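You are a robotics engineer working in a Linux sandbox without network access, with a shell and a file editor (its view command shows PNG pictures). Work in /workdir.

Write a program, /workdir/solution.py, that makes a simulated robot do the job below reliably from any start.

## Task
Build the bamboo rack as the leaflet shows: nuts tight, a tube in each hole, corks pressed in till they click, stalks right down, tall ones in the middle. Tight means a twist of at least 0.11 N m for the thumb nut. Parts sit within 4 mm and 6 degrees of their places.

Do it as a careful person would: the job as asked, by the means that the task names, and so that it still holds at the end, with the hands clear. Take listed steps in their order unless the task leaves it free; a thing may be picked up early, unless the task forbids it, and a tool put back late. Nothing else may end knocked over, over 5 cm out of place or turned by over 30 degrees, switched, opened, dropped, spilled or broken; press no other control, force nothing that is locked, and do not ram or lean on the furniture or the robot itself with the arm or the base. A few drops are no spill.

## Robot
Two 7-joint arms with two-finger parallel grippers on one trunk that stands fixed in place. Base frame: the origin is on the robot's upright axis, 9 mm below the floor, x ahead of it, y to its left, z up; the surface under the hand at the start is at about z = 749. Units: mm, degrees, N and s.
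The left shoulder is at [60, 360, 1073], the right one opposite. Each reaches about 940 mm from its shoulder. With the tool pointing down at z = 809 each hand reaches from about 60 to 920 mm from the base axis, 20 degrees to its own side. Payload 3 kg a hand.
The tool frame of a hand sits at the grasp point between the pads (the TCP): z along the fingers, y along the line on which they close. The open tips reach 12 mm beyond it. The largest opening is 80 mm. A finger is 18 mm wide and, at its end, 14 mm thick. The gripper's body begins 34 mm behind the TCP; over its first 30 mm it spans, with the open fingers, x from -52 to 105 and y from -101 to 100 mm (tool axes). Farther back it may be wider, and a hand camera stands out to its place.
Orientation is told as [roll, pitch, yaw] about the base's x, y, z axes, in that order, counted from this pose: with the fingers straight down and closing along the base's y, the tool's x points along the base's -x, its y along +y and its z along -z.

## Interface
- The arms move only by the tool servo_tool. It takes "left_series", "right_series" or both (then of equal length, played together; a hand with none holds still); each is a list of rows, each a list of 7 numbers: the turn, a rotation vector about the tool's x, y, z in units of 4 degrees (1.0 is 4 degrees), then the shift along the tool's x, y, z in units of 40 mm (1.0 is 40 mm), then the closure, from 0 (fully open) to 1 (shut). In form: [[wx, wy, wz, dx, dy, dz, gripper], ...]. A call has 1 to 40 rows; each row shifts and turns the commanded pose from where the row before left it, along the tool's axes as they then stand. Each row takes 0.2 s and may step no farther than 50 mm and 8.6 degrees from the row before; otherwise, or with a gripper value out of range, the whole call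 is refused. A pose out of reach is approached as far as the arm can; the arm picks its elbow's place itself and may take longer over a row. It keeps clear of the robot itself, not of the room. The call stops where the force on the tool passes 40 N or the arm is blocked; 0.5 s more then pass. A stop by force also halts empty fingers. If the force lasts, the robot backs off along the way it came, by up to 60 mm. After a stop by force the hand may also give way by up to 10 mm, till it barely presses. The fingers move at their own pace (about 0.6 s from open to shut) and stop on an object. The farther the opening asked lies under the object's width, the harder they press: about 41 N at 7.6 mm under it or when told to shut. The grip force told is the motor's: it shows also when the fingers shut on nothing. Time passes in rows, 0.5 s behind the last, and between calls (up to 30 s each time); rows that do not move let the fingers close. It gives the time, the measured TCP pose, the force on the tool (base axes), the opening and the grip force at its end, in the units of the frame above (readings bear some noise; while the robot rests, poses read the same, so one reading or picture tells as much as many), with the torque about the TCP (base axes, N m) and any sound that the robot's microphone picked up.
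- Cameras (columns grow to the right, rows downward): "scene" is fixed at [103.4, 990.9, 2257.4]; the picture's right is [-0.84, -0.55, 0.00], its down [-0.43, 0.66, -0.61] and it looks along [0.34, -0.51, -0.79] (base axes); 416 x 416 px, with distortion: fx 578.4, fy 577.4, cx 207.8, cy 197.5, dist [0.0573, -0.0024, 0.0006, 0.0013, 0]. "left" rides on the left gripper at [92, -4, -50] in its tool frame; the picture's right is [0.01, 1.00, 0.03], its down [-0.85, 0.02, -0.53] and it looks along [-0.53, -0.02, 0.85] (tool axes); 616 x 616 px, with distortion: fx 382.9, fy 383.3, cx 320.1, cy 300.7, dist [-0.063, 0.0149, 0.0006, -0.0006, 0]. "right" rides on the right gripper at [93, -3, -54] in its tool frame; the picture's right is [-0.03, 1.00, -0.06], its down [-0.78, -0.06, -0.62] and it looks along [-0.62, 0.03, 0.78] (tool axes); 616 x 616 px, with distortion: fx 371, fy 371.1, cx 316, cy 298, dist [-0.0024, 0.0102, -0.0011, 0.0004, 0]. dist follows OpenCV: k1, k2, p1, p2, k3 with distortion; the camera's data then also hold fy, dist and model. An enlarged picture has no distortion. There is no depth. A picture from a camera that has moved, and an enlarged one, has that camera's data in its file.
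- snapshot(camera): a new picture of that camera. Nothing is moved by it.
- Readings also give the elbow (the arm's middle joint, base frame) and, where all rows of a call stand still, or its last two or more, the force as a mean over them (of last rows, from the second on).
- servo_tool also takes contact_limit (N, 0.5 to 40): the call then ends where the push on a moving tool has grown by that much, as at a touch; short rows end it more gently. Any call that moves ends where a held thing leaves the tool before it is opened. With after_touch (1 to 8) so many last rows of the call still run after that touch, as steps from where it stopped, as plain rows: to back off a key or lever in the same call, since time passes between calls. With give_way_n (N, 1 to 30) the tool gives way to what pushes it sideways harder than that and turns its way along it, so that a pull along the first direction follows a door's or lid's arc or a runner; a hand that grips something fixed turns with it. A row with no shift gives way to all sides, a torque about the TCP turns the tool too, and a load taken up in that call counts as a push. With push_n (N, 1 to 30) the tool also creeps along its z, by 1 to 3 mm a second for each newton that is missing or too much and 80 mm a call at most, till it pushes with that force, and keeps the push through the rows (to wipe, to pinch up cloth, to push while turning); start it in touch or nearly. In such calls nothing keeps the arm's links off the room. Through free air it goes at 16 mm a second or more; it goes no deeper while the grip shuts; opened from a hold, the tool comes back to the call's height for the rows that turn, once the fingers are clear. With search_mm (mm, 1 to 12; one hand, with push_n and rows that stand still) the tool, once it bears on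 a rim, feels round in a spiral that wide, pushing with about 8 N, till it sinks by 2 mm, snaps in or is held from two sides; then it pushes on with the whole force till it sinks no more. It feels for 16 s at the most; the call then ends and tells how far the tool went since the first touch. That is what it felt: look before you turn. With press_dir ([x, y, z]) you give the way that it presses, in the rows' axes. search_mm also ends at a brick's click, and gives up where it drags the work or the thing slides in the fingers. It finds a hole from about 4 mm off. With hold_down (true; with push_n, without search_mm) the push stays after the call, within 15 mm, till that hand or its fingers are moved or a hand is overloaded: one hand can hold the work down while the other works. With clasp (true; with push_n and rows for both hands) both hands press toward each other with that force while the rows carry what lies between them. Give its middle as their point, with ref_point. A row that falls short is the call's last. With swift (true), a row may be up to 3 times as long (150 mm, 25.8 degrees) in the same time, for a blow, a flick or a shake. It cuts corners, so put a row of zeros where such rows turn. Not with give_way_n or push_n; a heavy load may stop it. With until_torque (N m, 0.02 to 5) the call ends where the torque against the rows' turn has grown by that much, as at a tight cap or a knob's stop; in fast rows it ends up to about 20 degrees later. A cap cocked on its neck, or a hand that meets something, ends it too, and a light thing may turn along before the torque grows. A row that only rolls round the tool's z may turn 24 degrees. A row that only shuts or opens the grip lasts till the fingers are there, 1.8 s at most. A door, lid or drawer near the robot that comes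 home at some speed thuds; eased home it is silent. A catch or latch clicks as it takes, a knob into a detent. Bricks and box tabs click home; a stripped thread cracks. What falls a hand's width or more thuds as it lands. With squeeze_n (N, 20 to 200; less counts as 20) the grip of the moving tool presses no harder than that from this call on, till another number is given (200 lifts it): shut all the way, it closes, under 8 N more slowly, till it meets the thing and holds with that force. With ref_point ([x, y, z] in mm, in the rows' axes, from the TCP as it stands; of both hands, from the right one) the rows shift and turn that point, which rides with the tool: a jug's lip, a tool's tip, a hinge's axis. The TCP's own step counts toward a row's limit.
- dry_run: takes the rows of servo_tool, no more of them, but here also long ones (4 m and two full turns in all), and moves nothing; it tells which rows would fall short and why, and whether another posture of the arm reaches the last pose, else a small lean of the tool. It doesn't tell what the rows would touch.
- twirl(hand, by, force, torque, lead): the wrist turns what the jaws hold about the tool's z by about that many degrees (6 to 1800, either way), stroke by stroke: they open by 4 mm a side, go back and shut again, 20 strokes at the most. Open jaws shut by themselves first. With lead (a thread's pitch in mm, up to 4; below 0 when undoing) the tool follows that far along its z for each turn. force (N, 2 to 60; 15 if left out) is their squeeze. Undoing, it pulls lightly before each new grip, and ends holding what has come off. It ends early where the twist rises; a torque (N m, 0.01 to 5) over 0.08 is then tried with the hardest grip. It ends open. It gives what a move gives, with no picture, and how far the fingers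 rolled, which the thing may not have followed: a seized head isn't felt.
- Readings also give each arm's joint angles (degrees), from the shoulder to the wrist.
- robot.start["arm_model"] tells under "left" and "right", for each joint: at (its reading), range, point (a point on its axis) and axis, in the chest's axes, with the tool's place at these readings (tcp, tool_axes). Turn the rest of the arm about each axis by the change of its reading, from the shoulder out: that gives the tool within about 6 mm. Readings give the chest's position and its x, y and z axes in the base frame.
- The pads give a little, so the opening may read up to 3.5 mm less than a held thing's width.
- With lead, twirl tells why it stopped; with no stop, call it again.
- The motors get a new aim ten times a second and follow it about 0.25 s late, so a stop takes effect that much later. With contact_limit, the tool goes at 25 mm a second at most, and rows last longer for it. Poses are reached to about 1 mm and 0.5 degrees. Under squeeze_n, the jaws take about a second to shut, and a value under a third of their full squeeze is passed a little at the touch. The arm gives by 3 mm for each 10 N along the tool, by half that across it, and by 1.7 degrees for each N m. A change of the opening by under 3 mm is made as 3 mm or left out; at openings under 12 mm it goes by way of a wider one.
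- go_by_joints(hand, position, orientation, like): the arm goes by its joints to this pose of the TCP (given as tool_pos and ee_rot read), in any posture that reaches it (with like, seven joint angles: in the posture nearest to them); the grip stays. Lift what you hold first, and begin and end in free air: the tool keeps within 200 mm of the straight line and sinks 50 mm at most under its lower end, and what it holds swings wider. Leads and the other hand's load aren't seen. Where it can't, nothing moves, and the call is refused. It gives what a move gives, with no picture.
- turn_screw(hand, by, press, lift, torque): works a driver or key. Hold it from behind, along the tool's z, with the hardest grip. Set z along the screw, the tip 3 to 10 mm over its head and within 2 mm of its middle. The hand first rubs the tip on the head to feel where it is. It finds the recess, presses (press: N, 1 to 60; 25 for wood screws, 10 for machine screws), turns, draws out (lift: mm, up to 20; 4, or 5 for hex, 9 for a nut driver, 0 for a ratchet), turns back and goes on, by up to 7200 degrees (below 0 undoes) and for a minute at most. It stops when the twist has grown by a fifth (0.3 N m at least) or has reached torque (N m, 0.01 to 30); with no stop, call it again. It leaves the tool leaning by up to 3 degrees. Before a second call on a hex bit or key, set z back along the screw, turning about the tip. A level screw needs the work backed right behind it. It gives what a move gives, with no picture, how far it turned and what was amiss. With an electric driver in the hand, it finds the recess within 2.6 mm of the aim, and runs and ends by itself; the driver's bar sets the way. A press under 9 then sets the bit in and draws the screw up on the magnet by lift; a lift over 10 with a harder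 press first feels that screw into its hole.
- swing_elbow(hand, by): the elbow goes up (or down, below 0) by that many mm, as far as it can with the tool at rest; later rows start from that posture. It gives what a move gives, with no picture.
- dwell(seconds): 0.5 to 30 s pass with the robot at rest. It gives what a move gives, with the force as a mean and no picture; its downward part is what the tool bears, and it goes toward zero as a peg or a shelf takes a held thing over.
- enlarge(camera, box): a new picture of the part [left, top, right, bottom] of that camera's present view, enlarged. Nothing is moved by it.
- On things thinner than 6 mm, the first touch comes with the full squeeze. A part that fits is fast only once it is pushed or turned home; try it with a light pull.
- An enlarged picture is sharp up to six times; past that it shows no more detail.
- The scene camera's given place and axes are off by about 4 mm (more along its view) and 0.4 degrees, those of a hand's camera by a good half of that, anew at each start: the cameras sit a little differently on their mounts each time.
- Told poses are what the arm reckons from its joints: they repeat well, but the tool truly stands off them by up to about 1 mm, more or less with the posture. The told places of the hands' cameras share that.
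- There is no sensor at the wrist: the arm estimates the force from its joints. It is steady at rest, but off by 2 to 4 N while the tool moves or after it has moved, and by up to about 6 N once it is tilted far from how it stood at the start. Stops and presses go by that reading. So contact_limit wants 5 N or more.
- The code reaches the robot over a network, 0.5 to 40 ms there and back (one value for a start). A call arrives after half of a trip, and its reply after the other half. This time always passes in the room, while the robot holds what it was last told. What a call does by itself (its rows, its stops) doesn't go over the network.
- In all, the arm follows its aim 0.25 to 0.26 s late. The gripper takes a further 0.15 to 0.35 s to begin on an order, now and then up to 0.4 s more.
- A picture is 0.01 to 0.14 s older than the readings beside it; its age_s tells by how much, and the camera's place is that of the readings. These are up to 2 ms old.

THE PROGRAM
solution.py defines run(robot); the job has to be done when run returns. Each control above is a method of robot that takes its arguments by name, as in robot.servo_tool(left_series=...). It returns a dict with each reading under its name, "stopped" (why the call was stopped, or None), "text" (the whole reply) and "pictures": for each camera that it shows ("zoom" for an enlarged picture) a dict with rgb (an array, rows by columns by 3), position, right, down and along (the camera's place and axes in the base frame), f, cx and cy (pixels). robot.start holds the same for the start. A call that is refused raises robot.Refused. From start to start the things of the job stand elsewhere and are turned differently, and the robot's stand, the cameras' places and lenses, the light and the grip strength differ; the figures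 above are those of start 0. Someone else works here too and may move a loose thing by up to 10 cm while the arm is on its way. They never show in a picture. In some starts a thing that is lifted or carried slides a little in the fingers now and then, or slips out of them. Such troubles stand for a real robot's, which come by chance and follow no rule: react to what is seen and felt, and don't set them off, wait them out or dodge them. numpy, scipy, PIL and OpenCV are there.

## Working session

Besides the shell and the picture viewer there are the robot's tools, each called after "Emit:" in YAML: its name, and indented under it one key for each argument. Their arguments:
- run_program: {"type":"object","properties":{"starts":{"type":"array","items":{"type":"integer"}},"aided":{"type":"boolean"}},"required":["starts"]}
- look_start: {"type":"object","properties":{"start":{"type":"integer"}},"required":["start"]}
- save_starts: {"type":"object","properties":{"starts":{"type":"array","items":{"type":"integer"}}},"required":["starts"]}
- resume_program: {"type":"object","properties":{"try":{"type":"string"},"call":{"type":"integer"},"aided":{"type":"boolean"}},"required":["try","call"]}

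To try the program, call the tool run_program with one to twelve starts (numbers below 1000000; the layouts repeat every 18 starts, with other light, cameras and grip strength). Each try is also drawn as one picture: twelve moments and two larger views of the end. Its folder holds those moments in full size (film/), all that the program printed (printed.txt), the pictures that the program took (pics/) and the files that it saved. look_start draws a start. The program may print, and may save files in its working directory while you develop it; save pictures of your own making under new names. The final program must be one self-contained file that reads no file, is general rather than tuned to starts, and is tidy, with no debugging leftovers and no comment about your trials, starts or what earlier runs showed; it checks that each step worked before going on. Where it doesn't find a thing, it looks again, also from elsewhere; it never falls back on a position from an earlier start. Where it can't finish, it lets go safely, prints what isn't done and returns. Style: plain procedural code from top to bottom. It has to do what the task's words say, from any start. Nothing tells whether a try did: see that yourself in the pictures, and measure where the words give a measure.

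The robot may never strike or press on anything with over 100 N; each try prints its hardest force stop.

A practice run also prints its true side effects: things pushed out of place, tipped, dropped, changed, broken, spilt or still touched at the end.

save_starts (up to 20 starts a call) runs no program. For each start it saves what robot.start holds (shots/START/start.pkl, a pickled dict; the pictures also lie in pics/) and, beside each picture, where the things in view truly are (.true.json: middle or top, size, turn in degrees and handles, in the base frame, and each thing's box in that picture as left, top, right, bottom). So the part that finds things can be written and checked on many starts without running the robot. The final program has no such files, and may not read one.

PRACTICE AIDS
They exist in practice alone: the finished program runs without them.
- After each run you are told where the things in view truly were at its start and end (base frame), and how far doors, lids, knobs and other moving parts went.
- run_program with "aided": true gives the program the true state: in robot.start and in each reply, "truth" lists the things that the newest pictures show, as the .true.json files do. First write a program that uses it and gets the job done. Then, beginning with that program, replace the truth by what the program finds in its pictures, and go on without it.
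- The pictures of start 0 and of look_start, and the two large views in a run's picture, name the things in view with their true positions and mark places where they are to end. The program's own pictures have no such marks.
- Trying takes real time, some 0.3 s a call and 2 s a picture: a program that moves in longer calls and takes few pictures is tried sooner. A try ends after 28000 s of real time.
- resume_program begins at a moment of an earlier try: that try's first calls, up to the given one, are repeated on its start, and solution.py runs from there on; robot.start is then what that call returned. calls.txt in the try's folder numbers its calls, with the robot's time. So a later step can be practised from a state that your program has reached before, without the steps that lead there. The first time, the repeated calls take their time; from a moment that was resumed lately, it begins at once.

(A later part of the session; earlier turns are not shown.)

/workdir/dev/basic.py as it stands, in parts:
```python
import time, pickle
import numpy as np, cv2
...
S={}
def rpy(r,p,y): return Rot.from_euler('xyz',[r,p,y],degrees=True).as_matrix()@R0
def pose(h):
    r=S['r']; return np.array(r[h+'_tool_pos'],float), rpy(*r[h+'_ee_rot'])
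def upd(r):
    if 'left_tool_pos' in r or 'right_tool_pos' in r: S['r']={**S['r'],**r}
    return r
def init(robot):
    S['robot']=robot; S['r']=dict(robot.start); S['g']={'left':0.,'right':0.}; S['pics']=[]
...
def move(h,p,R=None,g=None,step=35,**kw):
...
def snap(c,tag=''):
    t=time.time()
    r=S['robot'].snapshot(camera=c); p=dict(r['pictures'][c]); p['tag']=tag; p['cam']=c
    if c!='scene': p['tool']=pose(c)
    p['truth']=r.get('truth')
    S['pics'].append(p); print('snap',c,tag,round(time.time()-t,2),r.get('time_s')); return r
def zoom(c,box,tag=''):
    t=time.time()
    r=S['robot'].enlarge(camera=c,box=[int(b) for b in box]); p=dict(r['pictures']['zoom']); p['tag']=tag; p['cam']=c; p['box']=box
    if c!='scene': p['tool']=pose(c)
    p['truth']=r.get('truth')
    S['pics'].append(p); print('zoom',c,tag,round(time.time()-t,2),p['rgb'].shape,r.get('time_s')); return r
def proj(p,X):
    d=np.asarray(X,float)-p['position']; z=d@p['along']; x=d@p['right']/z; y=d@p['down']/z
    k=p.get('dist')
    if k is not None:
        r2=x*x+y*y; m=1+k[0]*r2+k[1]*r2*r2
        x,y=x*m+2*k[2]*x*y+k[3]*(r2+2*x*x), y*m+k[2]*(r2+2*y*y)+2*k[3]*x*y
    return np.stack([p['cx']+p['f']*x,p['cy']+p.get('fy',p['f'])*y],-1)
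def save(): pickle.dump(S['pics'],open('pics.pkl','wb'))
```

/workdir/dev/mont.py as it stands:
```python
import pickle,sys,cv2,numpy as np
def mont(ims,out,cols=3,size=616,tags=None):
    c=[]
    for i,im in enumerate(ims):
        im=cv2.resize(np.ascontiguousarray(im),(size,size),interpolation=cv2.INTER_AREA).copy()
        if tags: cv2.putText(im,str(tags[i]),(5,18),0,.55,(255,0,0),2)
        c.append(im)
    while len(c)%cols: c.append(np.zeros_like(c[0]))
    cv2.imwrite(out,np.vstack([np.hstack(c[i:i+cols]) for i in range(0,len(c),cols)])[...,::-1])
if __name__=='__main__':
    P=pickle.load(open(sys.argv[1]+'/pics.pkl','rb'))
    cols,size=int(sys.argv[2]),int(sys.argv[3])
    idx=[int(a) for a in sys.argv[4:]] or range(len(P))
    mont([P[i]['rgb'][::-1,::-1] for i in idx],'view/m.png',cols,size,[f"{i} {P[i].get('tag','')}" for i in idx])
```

View /workdir/view/m.png

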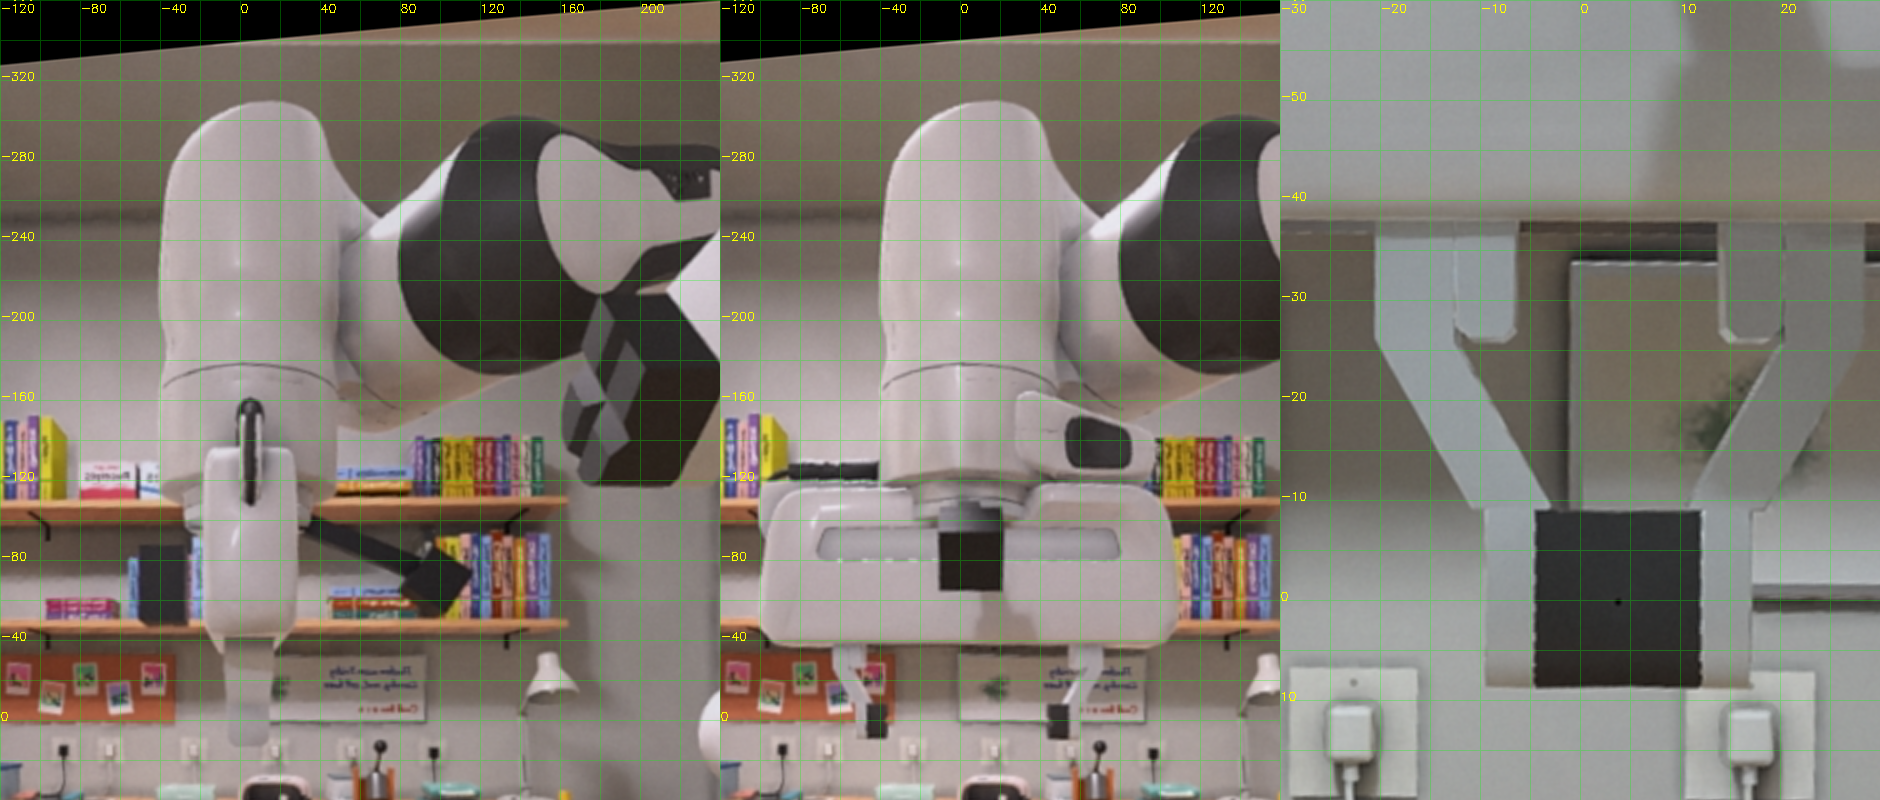

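```bash
cd /workdir
cat dev/basic.py | sed 's/^import time, pickle/import time, pickle\nLOG=open("log.txt","w")\ndef print(*a): LOG.write(" ".join(map(str,a))+"\\n"); LOG.flush()/' > dev/basic_q.py
cat dev/basic_q.py > solution.py; cat >> solution.py <<'E'
def zat(c,X,half,tag):
    p=[q for q in S['pics'] if q['cam']==c and 'box' not in q][-1]
    u=proj(p,X); u=np.clip(u,half,616-half); return zoom(c,[u[0]-half,u[1]-half,u[0]+half,u[1]+half],tag)
def grip(h,w,**kw):
    S['g'][h]=1-w/80
    r=upd(S['robot'].servo_tool(**{h+'_series':[[0,0,0,0,0,0,S['g'][h]]]*2},**kw)); print('grip',w,r[h+'_grip_width'],r[h+'_finger_force'],r[h+'_contact_force'],r['time_s']); return r
_rows=rows_to
def rows_to(p0,Ra,p1,Rb,g,step=35,ang=7): return _rows(p0,Ra,p1,Rb,g,45,8)+[[0,0,0,0,0,0,g]]*2
def shot(h,tag):
    snap(h,tag); S['pics'][-1]['read']={k:v for k,v in S['r'].items() if k not in('pictures','text','truth')}
def run(robot):
    init(robot); t0=time.time()
    for h,s in(('left',1),('right',-1)):
        p,R=pose(h); move(h,[p[0],p[1],1150]); move(h,[380,s*520,1150])
    for h,s in(('left',1),('right',-1)):
        o=60
        for x,y,z,pi,ya in((520,500,1150,0,-20),(520,280,1150,0,0),(520,60,1150,0,20),(600,-20,1100,10,0),(680,140,1100,20,0),(690,320,1100,20,0),(680,500,1100,20,0)):
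            move(h,[x,s*y+o,z],rpy(0,pi,s*ya)); shot(h,'survey')
        for ya in (70,0,-70):
            move(h,[700,s*280+o,1060],rpy(0,0,s*ya)); shot(h,'yaw')
        grip(h,30); zat(h,pose(h)[0],130,'w30'); S['pics'][-1]['w']=S['r'][h+'_grip_width']
        move(h,[380,s*520,1150],rpy(0,0,0),g=0)
    save(); print('real',time.time()-t0)
E
```

```text
(no output)
```

Emit:
run_program:
  starts: [0,2]

```text
start 0: the program ran to its end; ended at 60 s after 50 calls; force stops 0; side effects: none; picture: runs/006_start0/film.png
truly, at the start (base frame, mm): rack base middle [686.0, 72.0, 795.0], turned -23.0 degrees; brass sleeve middle [567.0, 346.0, 774.0], turned 100.0 degrees; brass sleeve middle [654.0, 416.0, 782.0], turned 37.0 degrees; tube rail middle [719.0, 314.0, 771.0], turned 80.0 degrees; glass tube middle [783.0, 453.0, 806.0], turned 14.0 degrees; glass tube middle [862.0, 408.0, 806.0], turned -32.0 degrees; glass tube middle [846.0, 302.0, 806.0], turned 81.0 degrees; glass tube middle [759.0, 270.0, 806.0], turned 90.0 degrees; short bamboo stalk middle [793.0, -134.0, 764.0], turned -43.0 degrees; tall bamboo stalk middle [653.0, -131.0, 764.0], turned 40.0 degrees; tall bamboo stalk middle [792.0, -384.0, 764.0], turned 69.0 degrees; short bamboo stalk middle [796.0, -275.0, 847.0], turned 99.0 degrees; thumb nut middle [618.0, -114.0, 756.0], turned -15.0 degrees; thumb nut middle [645.0, -285.0, 763.0], turned -169.0 degrees; cork middle [698.0, -149.0, 767.0], turned -20.0 degrees; cork middle [669.0, -249.0, 767.0], turned 90.0 degrees
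truly, at the end (base frame, mm): rack base middle [686.0, 72.0, 795.0], turned -23.0 degrees; brass sleeve middle [567.0, 346.0, 774.0], turned 100.0 degrees; brass sleeve middle [654.0, 416.0, 782.0], turned 37.0 degrees; tube rail middle [719.0, 314.0, 771.0], turned 80.0 degrees; glass tube middle [783.0, 453.0, 806.0], turned 14.0 degrees; glass tube middle [862.0, 408.0, 806.0], turned -32.0 degrees; glass tube middle [846.0, 302.0, 806.0], turned 81.0 degrees; glass tube middle [759.0, 270.0, 806.0], turned 90.0 degrees; short bamboo stalk middle [793.0, -134.0, 764.0], turned -43.0 degrees; tall bamboo stalk middle [653.0, -131.0, 764.0], turned 40.0 degrees; tall bamboo stalk middle [792.0, -384.0, 764.0], turned 69.0 degrees; short bamboo stalk middle [796.0, -275.0, 847.0], turned 99.0 degrees; thumb nut middle [618.0, -114.0, 756.0], turned -15.0 degrees; thumb nut middle [645.0, -285.0, 763.0], turned -169.0 degrees; cork middle [698.0, -149.0, 767.0], turned -20.0 degrees; cork middle [669.0, -249.0, 767.0], turned 90.0 degrees

start 2: the program ran to its end; ended at 60 s after 50 calls; force stops 0; side effects: none; picture: runs/006_start2/film.png
truly, at the start (base frame, mm): rack base middle [732.0, -4.0, 789.0], turned -134.0 degrees; brass sleeve middle [693.0, 196.0, 775.0], turned 107.0 degrees; brass sleeve middle [786.0, 385.0, 775.0], turned -28.0 degrees; tube rail middle [812.0, 274.0, 765.0], turned -105.0 degrees; glass tube middle [931.0, 437.0, 756.0], turned 166.0 degrees; glass tube middle [960.0, 319.0, 800.0], turned 46.0 degrees; glass tube middle [890.0, 221.0, 800.0], turned -30.0 degrees; glass tube middle [837.0, 159.0, 800.0], turned 106.0 degrees; short bamboo stalk middle [768.0, -240.0, 841.0], turned -109.0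 degrees; tall bamboo stalk middle [672.0, -221.0, 757.0], turned 39.0 degrees; tall bamboo stalk middle [711.0, -463.0, 758.0], turned -161.0 degrees; short bamboo stalk middle [745.0, -408.0, 841.0], turned -13.0 degrees; thumb nut middle [594.0, -285.0, 757.0], turned 38.0 degrees; thumb nut middle [534.0, -331.0, 749.0], turned -17.0 degrees; cork middle [727.0, -257.0, 761.0], turned 168.0 degrees; cork middle [661.0, -274.0, 761.0], turned 68.0 degrees
truly, at the end (base frame, mm): rack base middle [732.0, -4.0, 789.0], turned -134.0 degrees; brass sleeve middle [693.0, 196.0, 775.0], turned 107.0 degrees; brass sleeve middle [786.0, 385.0, 775.0], turned -28.0 degrees; tube rail middle [812.0, 274.0, 765.0], turned -105.0 degrees; glass tube middle [931.0, 437.0, 756.0], turned 166.0 degrees; glass tube middle [960.0, 319.0, 800.0], turned 46.0 degrees; glass tube middle [890.0, 221.0, 800.0], turned -30.0 degrees; glass tube middle [837.0, 159.0, 800.0], turned 106.0 degrees; short bamboo stalk middle [768.0, -240.0, 841.0], turned -109.0 degrees; tall bamboo stalk middle [672.0, -221.0, 757.0], turned 39.0 degrees; tall bamboo stalk middle [711.0, -463.0, 758.0], turned -161.0 degrees; short bamboo stalk middle [745.0, -408.0, 841.0], turned -13.0 degrees; thumb nut middle [594.0, -285.0, 757.0], turned 38.0 degrees; thumb nut middle [534.0, -331.0, 749.0], turned -17.0 degrees; cork middle [727.0, -257.0, 761.0], turned 168.0 degrees; cork middle [661.0, -274.0, 761.0], turned 68.0 degrees
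```

```bash
cd /workdir; ls runs; grep -v snap runs/006_start0/log.txt | cut -c1-120 | tail -32;  python3 dev/mont.py runs/007_start2 6 320
```

```text
002_start1
004_start0
005_start0
006_start0
006_start2
left to [ 606.8  332.9 1150. ] err [-0.1  0.8 -0.1] [0. 0. 0.] F [0.8, -1.8, 0.4] w 79.9 t 1.7 []
left to [ 380  520 1150] err [-0.3 -0.7 -0.4] [0. 0. 0.] F [-1.2, -0.7, 1.4] w 79.9 t 4.1 []
right to [ 606.2 -185.5 1150. ] err [ 0.1 -0.1  0. ] [-0.1  0.   0. ] F [1.4, 0.6, -0.4] w 79.9 t 5.6 []
right to [ 380 -520 1150] err [ 0.3 -0.8 -0.7] [0.1 0.  0. ] F [1.4, 0.7, 1.1] w 79.9 t 8.3 []
left to [ 520  560 1150] err [ 0.  -0.2  0. ] [0.03 0.09 0.1 ] F [0.6, -1.4, 0.9] w 79.9 t 10.1 []
left to [ 520  340 1150] err [-0.2  0.2  0.8] [ 0.2 -0.  -0.1] F [0.0, -0.8, 1.7] w 79.9 t 12.0 []
left to [ 520  120 1150] err [-0.4 -0.3  0.5] [-0.09 -0.03  0.  ] F [0.7, -0.1, 2.6] w 79.9 t 14.0 []
left to [ 600   40 1100] err [0.7 0.3 0.5] [-0.1   0.1   0.12] F [-0.3, -1.5, 2.3] w 79.9 t 15.6 []
left to [ 680  200 1100] err [ 0.   0.3 -0.5] [-0.09 -0.1  -0.27] F [0.4, 0.2, 2.3] w 79.9 t 17.4 []
left to [ 690  380 1100] err [-1.  -0.4  0. ] [-0.09  0.    0.03] F [-1.2, 1.0, 2.2] w 79.9 t 19.1 []
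left to [ 680  560 1100] err [-0.1  0.6  0.7] [-0.09 -0.1   0.03] F [-0.5, -0.5, 1.8] w 79.9 t 21.1 []
left to [ 700  340 1060] err [ 0.4 -0.8 -0.6] [0.16 0.15 0.3 ] F [-0.8, -0.8, 0.7] w 79.9 t 24.1 []
left to [ 700  340 1060] err [ 0.   1.  -0.3] [ 0.2 -0.  -0.1] F [1.2, -1.0, 0.9] w 79.9 t 26.9 []
left to [ 700  340 1060] err [0.1 0.  0.4] [-0.32 -0.01 -0.2 ] F [-0.3, -0.7, 0.7] w 79.9 t 29.6 []
grip 30 29.7 0.0 [-0.3, -0.8, 0.8] 31.2
zoom left w30 0.73 (616, 616, 3) None
left to [ 380  520 1150] err [-0.7 -0.6  0.2] [-0.   0.1  0.2] F [0.1, 0.2, 2.6] w 79.9 t 34.0 []
right to [ 520 -440 1150] err [ 0.8 -0.1  0.1] [0.19 0.07 0.  ] F [0.5, 1.9, -0.2] w 79.9 t 35.7 []
right to [ 520 -220 1150] err [-0.8  0.2 -0.3] [-0.4 -0.   0.1] F [1.7, 0.9, 1.1] w 79.9 t 37.7 []
right to [ 520    0 1150] err [0.7 0.3 0.7] [0. 0. 0.] F [1.3, 2.4, -1.2] w 79.9 t 39.7 []
right to [ 600   80 1100] err [ 0.7 -0.4  0.2] [ 0.2  -0.1  -0.23] F [1.4, 1.0, 0.5] w 79.9 t 41.2 []
right to [ 680  -80 1100] err [ 0.1 -0.3  0.1] [0.19 0.1  0.03] F [0.5, 0.4, -0.3] w 79.9 t 43.0 []
right to [ 690 -260 1100] err [0.4 0.3 0.2] [-0.09 -0.    0.13] F [1.2, 1.1, 1.4] w 79.9 t 44.8 []
right to [ 680 -440 1100] err [-0.2  0.   0.2] [-0.09 -0.    0.13] F [0.7, 0.9, 0.8] w 79.9 t 46.8 []
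right to [ 700 -220 1060] err [0.7 0.1 0.7] [ 0.26 -0.12 -0.2 ] F [1.5, -0.2, 1.3] w 79.9 t 49.8 []
right to [ 700 -220 1060] err [-0.2  0.1 -0.6] [-0.3  0.1 -0.1] F [1.0, 0.0, -0.3] w 79.9 t 52.5 []
right to [ 700 -220 1060] err [-0.1  0.1  0.7] [0.22 0.03 0.  ] F [2.1, -0.7, -0.8] w 79.9 t 55.3 []
grip 30 29.7 0.0 [2.1, -0.7, -0.9] 56.7
zoom right w30 0.7 (616, 616, 3) None
right to [ 380 -520 1150] err [-0.2  0.  -1.2] [-0.2 -0.1  0.2] F [1.0, 0.8, -1.0] w 79.9 t 59.7 []
real 53.75127100944519Traceback (most recent call last):
  File "/workdir/dev/mont.py", line 11, in <module>
    P=pickle.load(open(sys.argv[1]+'/pics.pkl','rb'))
                  ~~~~^^^^^^^^^^^^^^^^^^^^^^^^^^^^^^
FileNotFoundError: [Errno 2] No such file or directory: 'runs/007_start2/pics.pkl'
```

View /workdir/view/m.png

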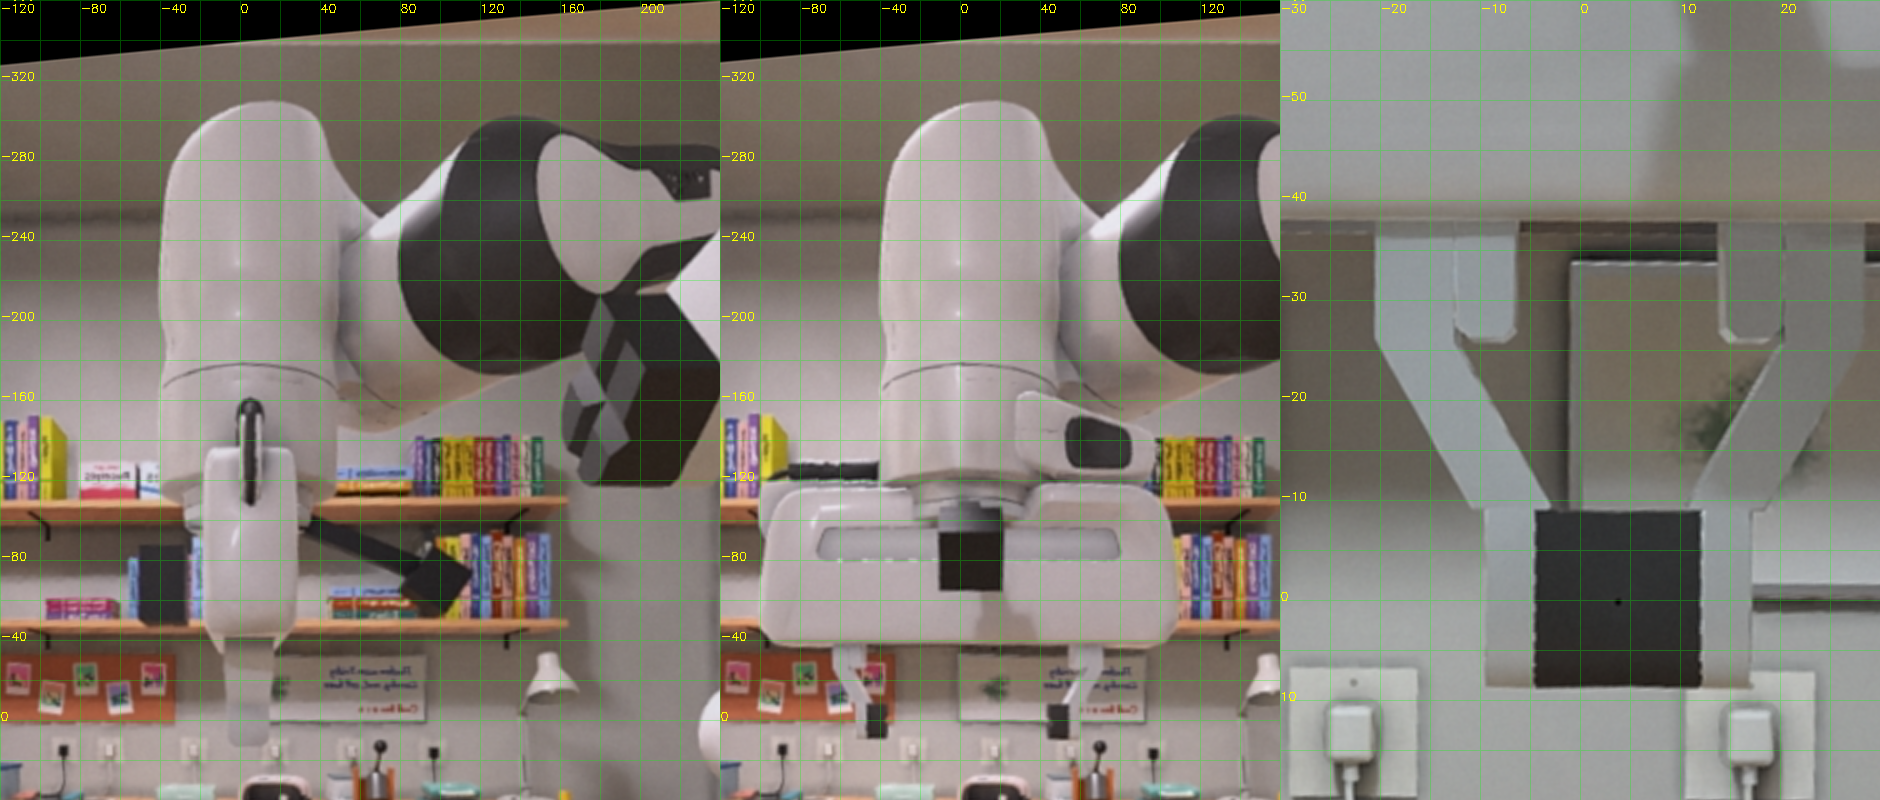

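```bash
cd /workdir; python3 dev/mont.py runs/006_start2 6 320
```

```text
(no output)
```

View /workdir/view/m.png

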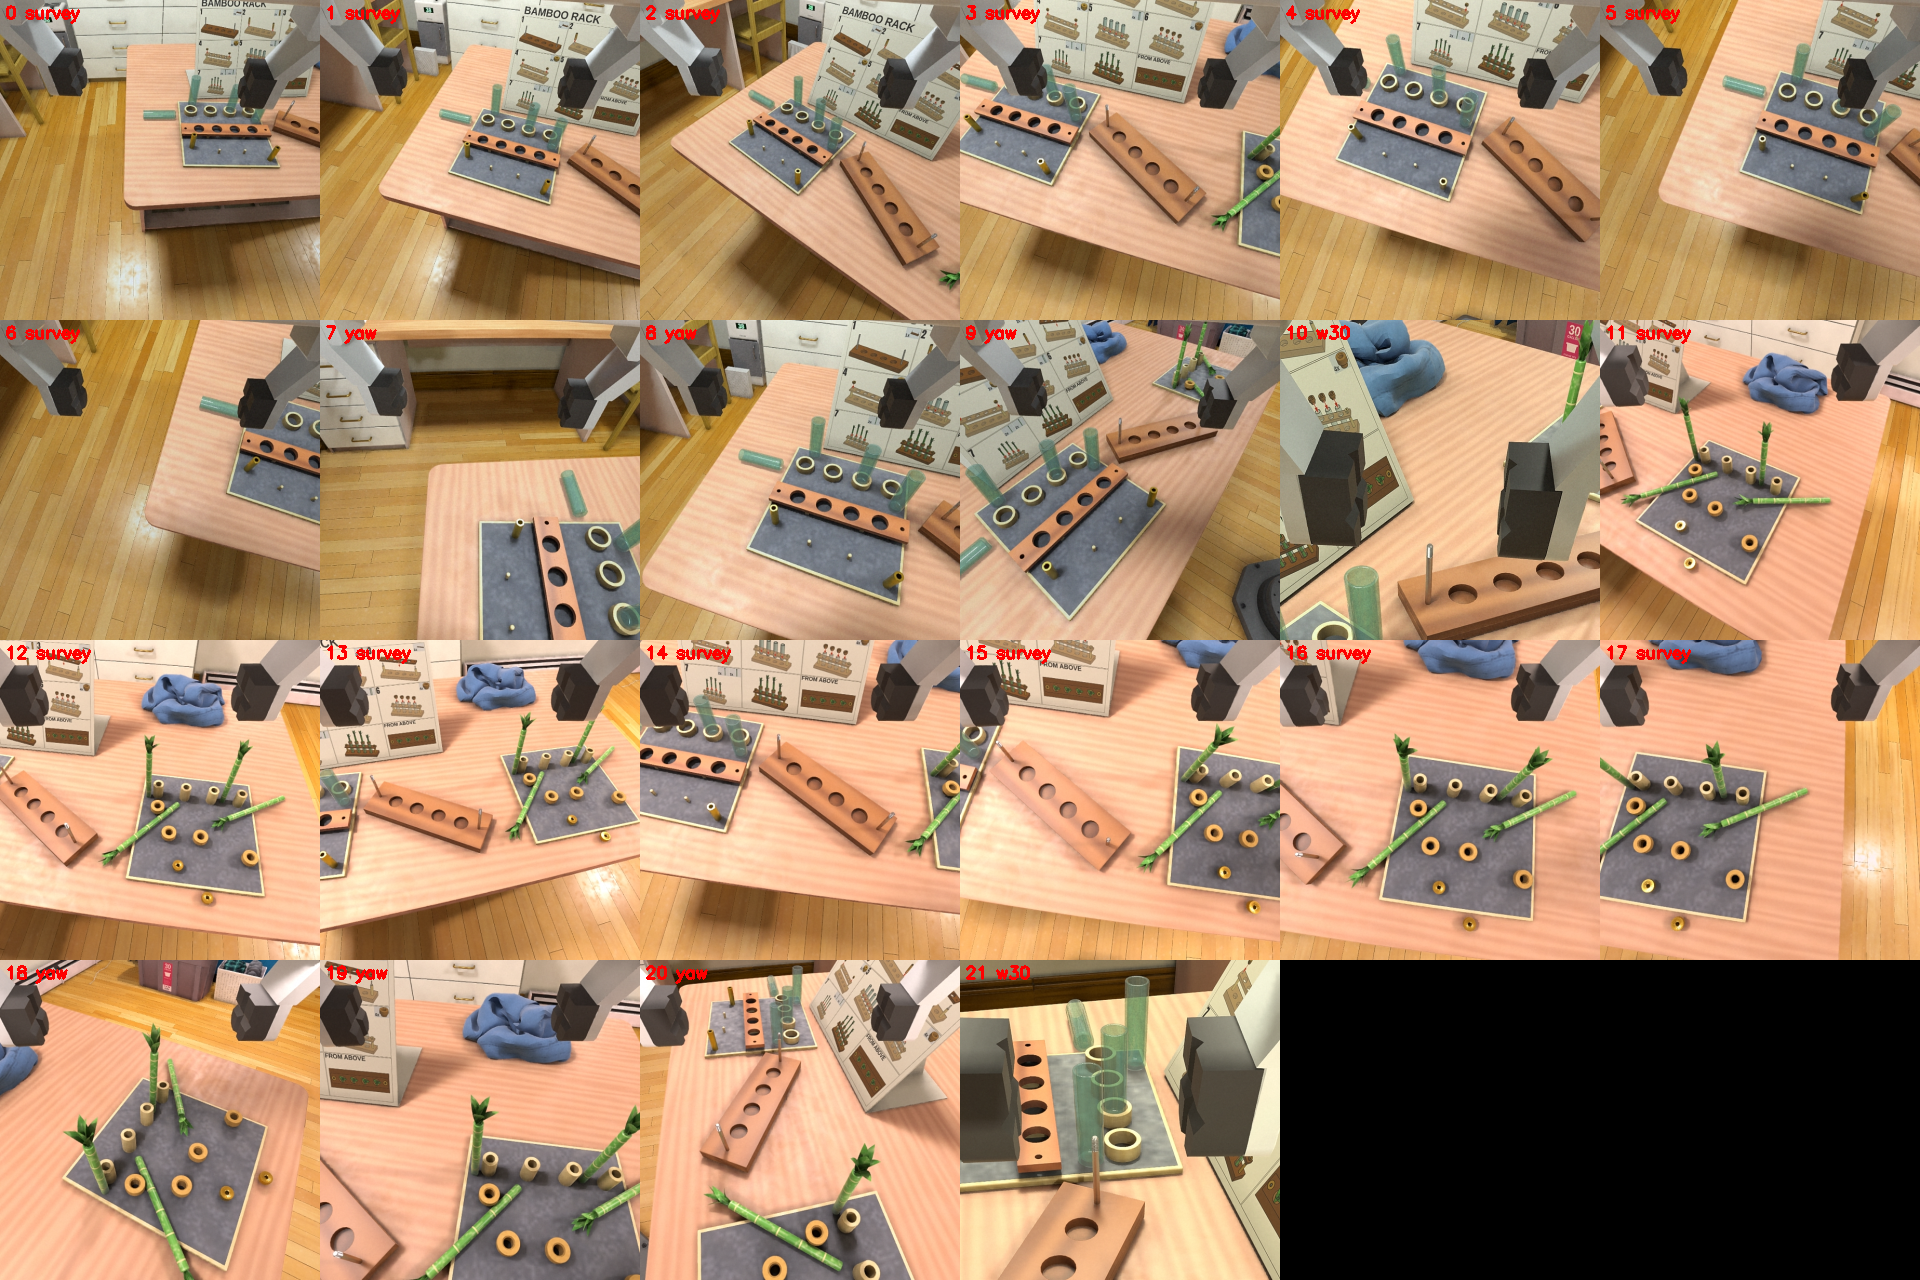

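```bash
cd /workdir; cat > dev/ba.py <<'E'
import sys; sys.path.insert(0,'dev')
from basic import *
from scipy.optimize import least_squares
np.set_printoptions(precision=2,suppress=True,linewidth=150)
def feats(p):
    g=cv2.cvtColor(p['rgb'],cv2.COLOR_RGB2GRAY)
    k,d=cv2.SIFT_create(1200,contrastThreshold=0.03,enable_precise_upscale=True).detectAndCompute(g,None)
    u=np.array([q.pt for q in k])
    K=np.array([[p['f'],0,p['cx']],[0,p.get('fy',p['f']),p['cy']],[0,0,1]])
    n=cv2.undistortPointsIter(u[:,None],K,np.array(p.get('dist',np.zeros(5)),float),None,None,(3,20,1e-8))[:,0]
    n=np.c_[n,np.ones(len(n))]; return n/np.linalg.norm(n,axis=1)[:,None],d,np.array([q.size for q in k])
def camR(p):
    return Rot.from_matrix(np.c_[p['right'],p['down'],p['along']]).as_matrix()
def epi(Ca,da,Cb,db):
    t=Cb-Ca; t=t/np.linalg.norm(t,axis=-1,keepdims=True)
    na,nb=np.cross(t,da),np.cross(t,db)
    return (na*db).sum(-1)/np.sqrt((na**2).sum(-1)+(nb**2).sum(-1))
def calibrate(P,verbose=True):
    F=[feats(p) for p in P]; Rs=np.array([camR(p) for p in P]); Cs=np.array([p['position'] for p in P])
    M=[]
    for i in range(len(P)):
        for j in range(i):
            m=cv2.BFMatcher().knnMatch(F[i][1],F[j][1],k=2)
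            m=np.array([(a.queryIdx,a.trainIdx) for a,b in m if a.distance<.75*b.distance])
            if not len(m): continue
            a,b=F[i][0][m[:,0]],F[j][0][m[:,1]]
            e=epi(Cs[i],a@Rs[i].T,Cs[j],b@Rs[j].T)
            ok=(abs(e)<.012)&(np.linalg.norm(a-b,axis=1)>.01)&(F[i][2][m[:,0]]<10)
            M+=[(i,j,*x,*y) for x,y in zip(a[ok][:60],b[ok][:60])]
    M=np.array(M); I,J=M[:,0].astype(int),M[:,1].astype(int); A,B=M[:,2:5],M[:,5:]
    h=np.array([p['cam']=='right' for p in P]).astype(int)
    out=[]
    for sv in (0.01,0.3):
        def res(x):
            c=x[:12].reshape(2,6)[h]; v=x[12:].reshape(-1,6)
            c=c*[2.5,2.5,2.5,.004,.004,.004]+v*sv*np.array([1,1,1,.0015,.0015,.0015])
            C=Cs+np.einsum('nij,nj->ni',Rs,c[:,:3]); R=Rs@Rot.from_rotvec(c[:,3:]).as_matrix()
            e=epi(C[I],np.einsum('nij,nj->ni',R[I],A),C[J],np.einsum('nij,nj->ni',R[J],B))/.0005
            return np.r_[np.sign(e)*np.sqrt(np.log1p(e*e)),x],e
        r=least_squares(lambda x:res(x)[0],np.zeros(12+6*len(P)),max_nfev=25)
        sd=np.sqrt(np.diag(np.linalg.inv(r.jac.T@r.jac)))[:12].reshape(2,6)*[2.5,2.5,2.5,.23,.23,.23]
        c=r.x[:12].reshape(2,6)
        if verbose: print(len(M),'sv',sv,'med px',np.median(abs(res(0*r.x)[1]))*.2,np.median(abs(res(r.x)[1]))*.2); print(np.c_[c*[2.5,2.5,2.5,.23,.23,.23],sd],'view rms',r.x[12:].reshape(-1,6).std(0)*sv)
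        out.append(c*[2.5,2.5,2.5,.004,.004,.004])
    return out
if __name__=='__main__':
    ims=[]
    for run in sys.argv[1:]:
        A=pickle.load(open(run+'/pics.pkl','rb')); P=[p for p in A if 'box' not in p]
        c=calibrate(P)[1]; pickle.dump(c,open(run+'/cal.pkl','wb'))
        for p in A:
            if 'box' in p:
                x=c[int(p['cam']=='right')]; R=camR(p); q=dict(p); q['position']=p['position']+R@x[:3]; R=R@Rot.from_rotvec(x[3:]).as_matrix(); q['right'],q['down'],q['along']=R.T
                t,Rt=p['tool']; k=12
                Y,Z=np.meshgrid(np.arange(-32,32,1/k),np.arange(-10,16,1/k))
                u=proj(q,t+8.7*Rt[:,0]+Y[...,None]*Rt[:,1]+Z[...,None]*Rt[:,2]).astype(np.float32)
                im=cv2.remap(p['rgb'],u[...,0],u[...,1],cv2.INTER_CUBIC); im=(255*(im/255)**.6).astype(np.uint8)
                for s in(-1,1): cv2.rectangle(im,(int((32+s*15)*k),int((10-5.5)*k)),(int((32+s*23.4)*k),int((10+12.2)*k)),(0,255,0),1)
                ims.append(im)
    cv2.imwrite('view/m.png',np.vstack([np.hstack(ims[i:i+2]) for i in range(0,len(ims),2)])[...,::-1])
E
time python3 dev/ba.py runs/006_start0 runs/006_start2
```

```text
5077 sv 0.01 med px 0.731858939213865 0.25796215631866576
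[[-1.81 -0.42  0.18 -0.03  0.06  0.3   0.05  0.07  0.08  0.    0.01  0.  ]
 [-1.64 -2.05  4.71  0.13 -0.19  0.22  0.06  0.08  0.08  0.01  0.01  0.  ]] view rms [0.01 0.01 0.   0.01 0.   0.  ]
5077 sv 0.3 med px 0.731858939213865 0.19490433938046448
[[-1.65 -0.36 -0.38 -0.06  0.08  0.23  0.19  0.28  0.45  0.02  0.02  0.02]
 [-1.64 -1.11  3.63  0.15 -0.14  0.16  0.19  0.31  0.43  0.02  0.02  0.02]] view rms [0.16 0.18 0.17 0.25 0.2  0.15]
4251 sv 0.01 med px 0.7191431308638593 0.23662961317905418
[[-2.1  -1.05 -5.31  0.05  0.1   0.02  0.09  0.09  0.09  0.01  0.01  0.01]
 [-3.27 -0.    2.22  0.15  0.09  0.1   0.06  0.09  0.08  0.01  0.01  0.01]] view rms [0.   0.01 0.   0.01 0.   0.  ]
4251 sv 0.3 med px 0.7191431308638593 0.2071034397525367
[[-1.59 -1.81 -4.73 -0.    0.06 -0.02  0.21  0.32  0.44  0.02  0.02  0.02]
 [-2.68  0.25  1.84  0.19  0.02  0.06  0.19  0.32  0.44  0.02  0.02  0.02]] view rms [0.12 0.17 0.17 0.15 0.13 0.14]
real	0m27.119s
user	0m48.091s
sys	0m0.608s
```

View /workdir/view/m.png

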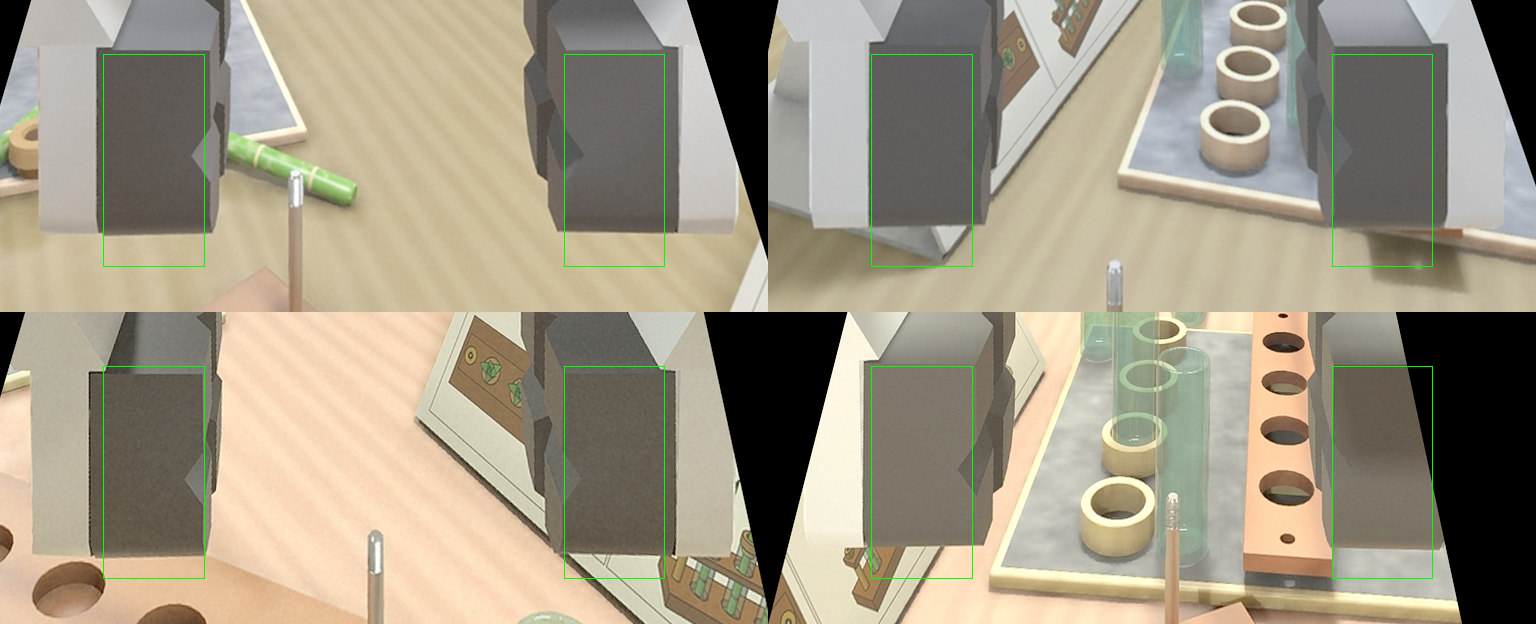

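```bash
cd /workdir
cat dev/basic_q.py > solution.py; cat >> solution.py <<'E'
def zat(c,X,half,tag):
    p=[q for q in S['pics'] if q['cam']==c and 'box' not in q][-1]
    u=proj(p,X); u=np.clip(u,half,616-half); return zoom(c,[u[0]-half,u[1]-half,u[0]+half,u[1]+half],tag)
_rows=rows_to
def rows_to(p0,Ra,p1,Rb,g,step=35,ang=7): return _rows(p0,Ra,p1,Rb,g,48,8.4)+[[0,0,0,0,0,0,g]]
def shot(h,tag):
    snap(h,tag); S['pics'][-1]['read']={k:v for k,v in S['r'].items() if k not in('pictures','text','truth')}
def look(h,X,az,el,d):
    R=rpy(0,el-60,az); a,e=np.radians([az,el]); dr=np.array([np.cos(a)*np.cos(e),np.sin(a)*np.cos(e),-np.sin(e)])
    p=np.array(X)-d*dr-R@[87,0,-51]
    sh=np.array([60,360 if h=='left' else -360,1073])
    for i in range(60):
        w=p-207*R[:,2]-sh; al=w@R[:,2]; 
        if np.hypot(al,np.sqrt(w@w-al*al)-88)<700: break
        p[:2]-=10*w[:2]/np.linalg.norm(w[:2])
    move(h,p,R)
def run(robot):
    init(robot); t0=time.time()
    T=robot.start['truth']; b=np.array(T[0]['centre']); b[2]=750
    for h,s in(('left',1),('right',-1)):
        p,R=pose(h); move(h,[p[0],p[1],1100]); look(h,[710,80+s*60,750],-s*35,55,520); shot(h,'first')
    move('right',[380,-520,1150],rpy(0,0,0))
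    for h,s in(('left',1),('right',-1)):
        c=np.array([740,b[1]+s*290,750])
        for dy,az,el,d in((-290,0,58,400),(-200,-20,82,400),(0,60,55,420),(0,0,52,430),(50,0,85,400),(0,-85,58,410)):
            look(h,c+[0,s*dy,0],s*az,el,d); shot(h,'survey')
        if abs(b[0]-686)<2 and abs(b[1]-72)<2:
            if h=='left':
                for X,hs in(([719,314,776],150),([759,270,806],70),([686,72,780],160),([567,346,775],52)):
                    for az,el in((-50,40),(0,80),(35,35)):
                        move(h,[*pose(h)[0][:2],1060]); look(h,X,az,el,330); shot(h,'geo'); zat(h,X,hs,'geo')
            else:
                for X,hs in(([792,-384,764],140),([660,-265,765],52),([796,-275,847],130),([793,-134,764],130)):
                    for az,el in((-40,40),(0,80),(35,35)):
                        move(h,[*pose(h)[0][:2],1060]); look(h,X,az,el,330); shot(h,'geo'); zat(h,X,hs,'geo')
        move(h,[380,s*520,1150],rpy(0,0,0),g=0)
    save(); print('real',time.time()-t0)
E
```

```text
(no output)
```

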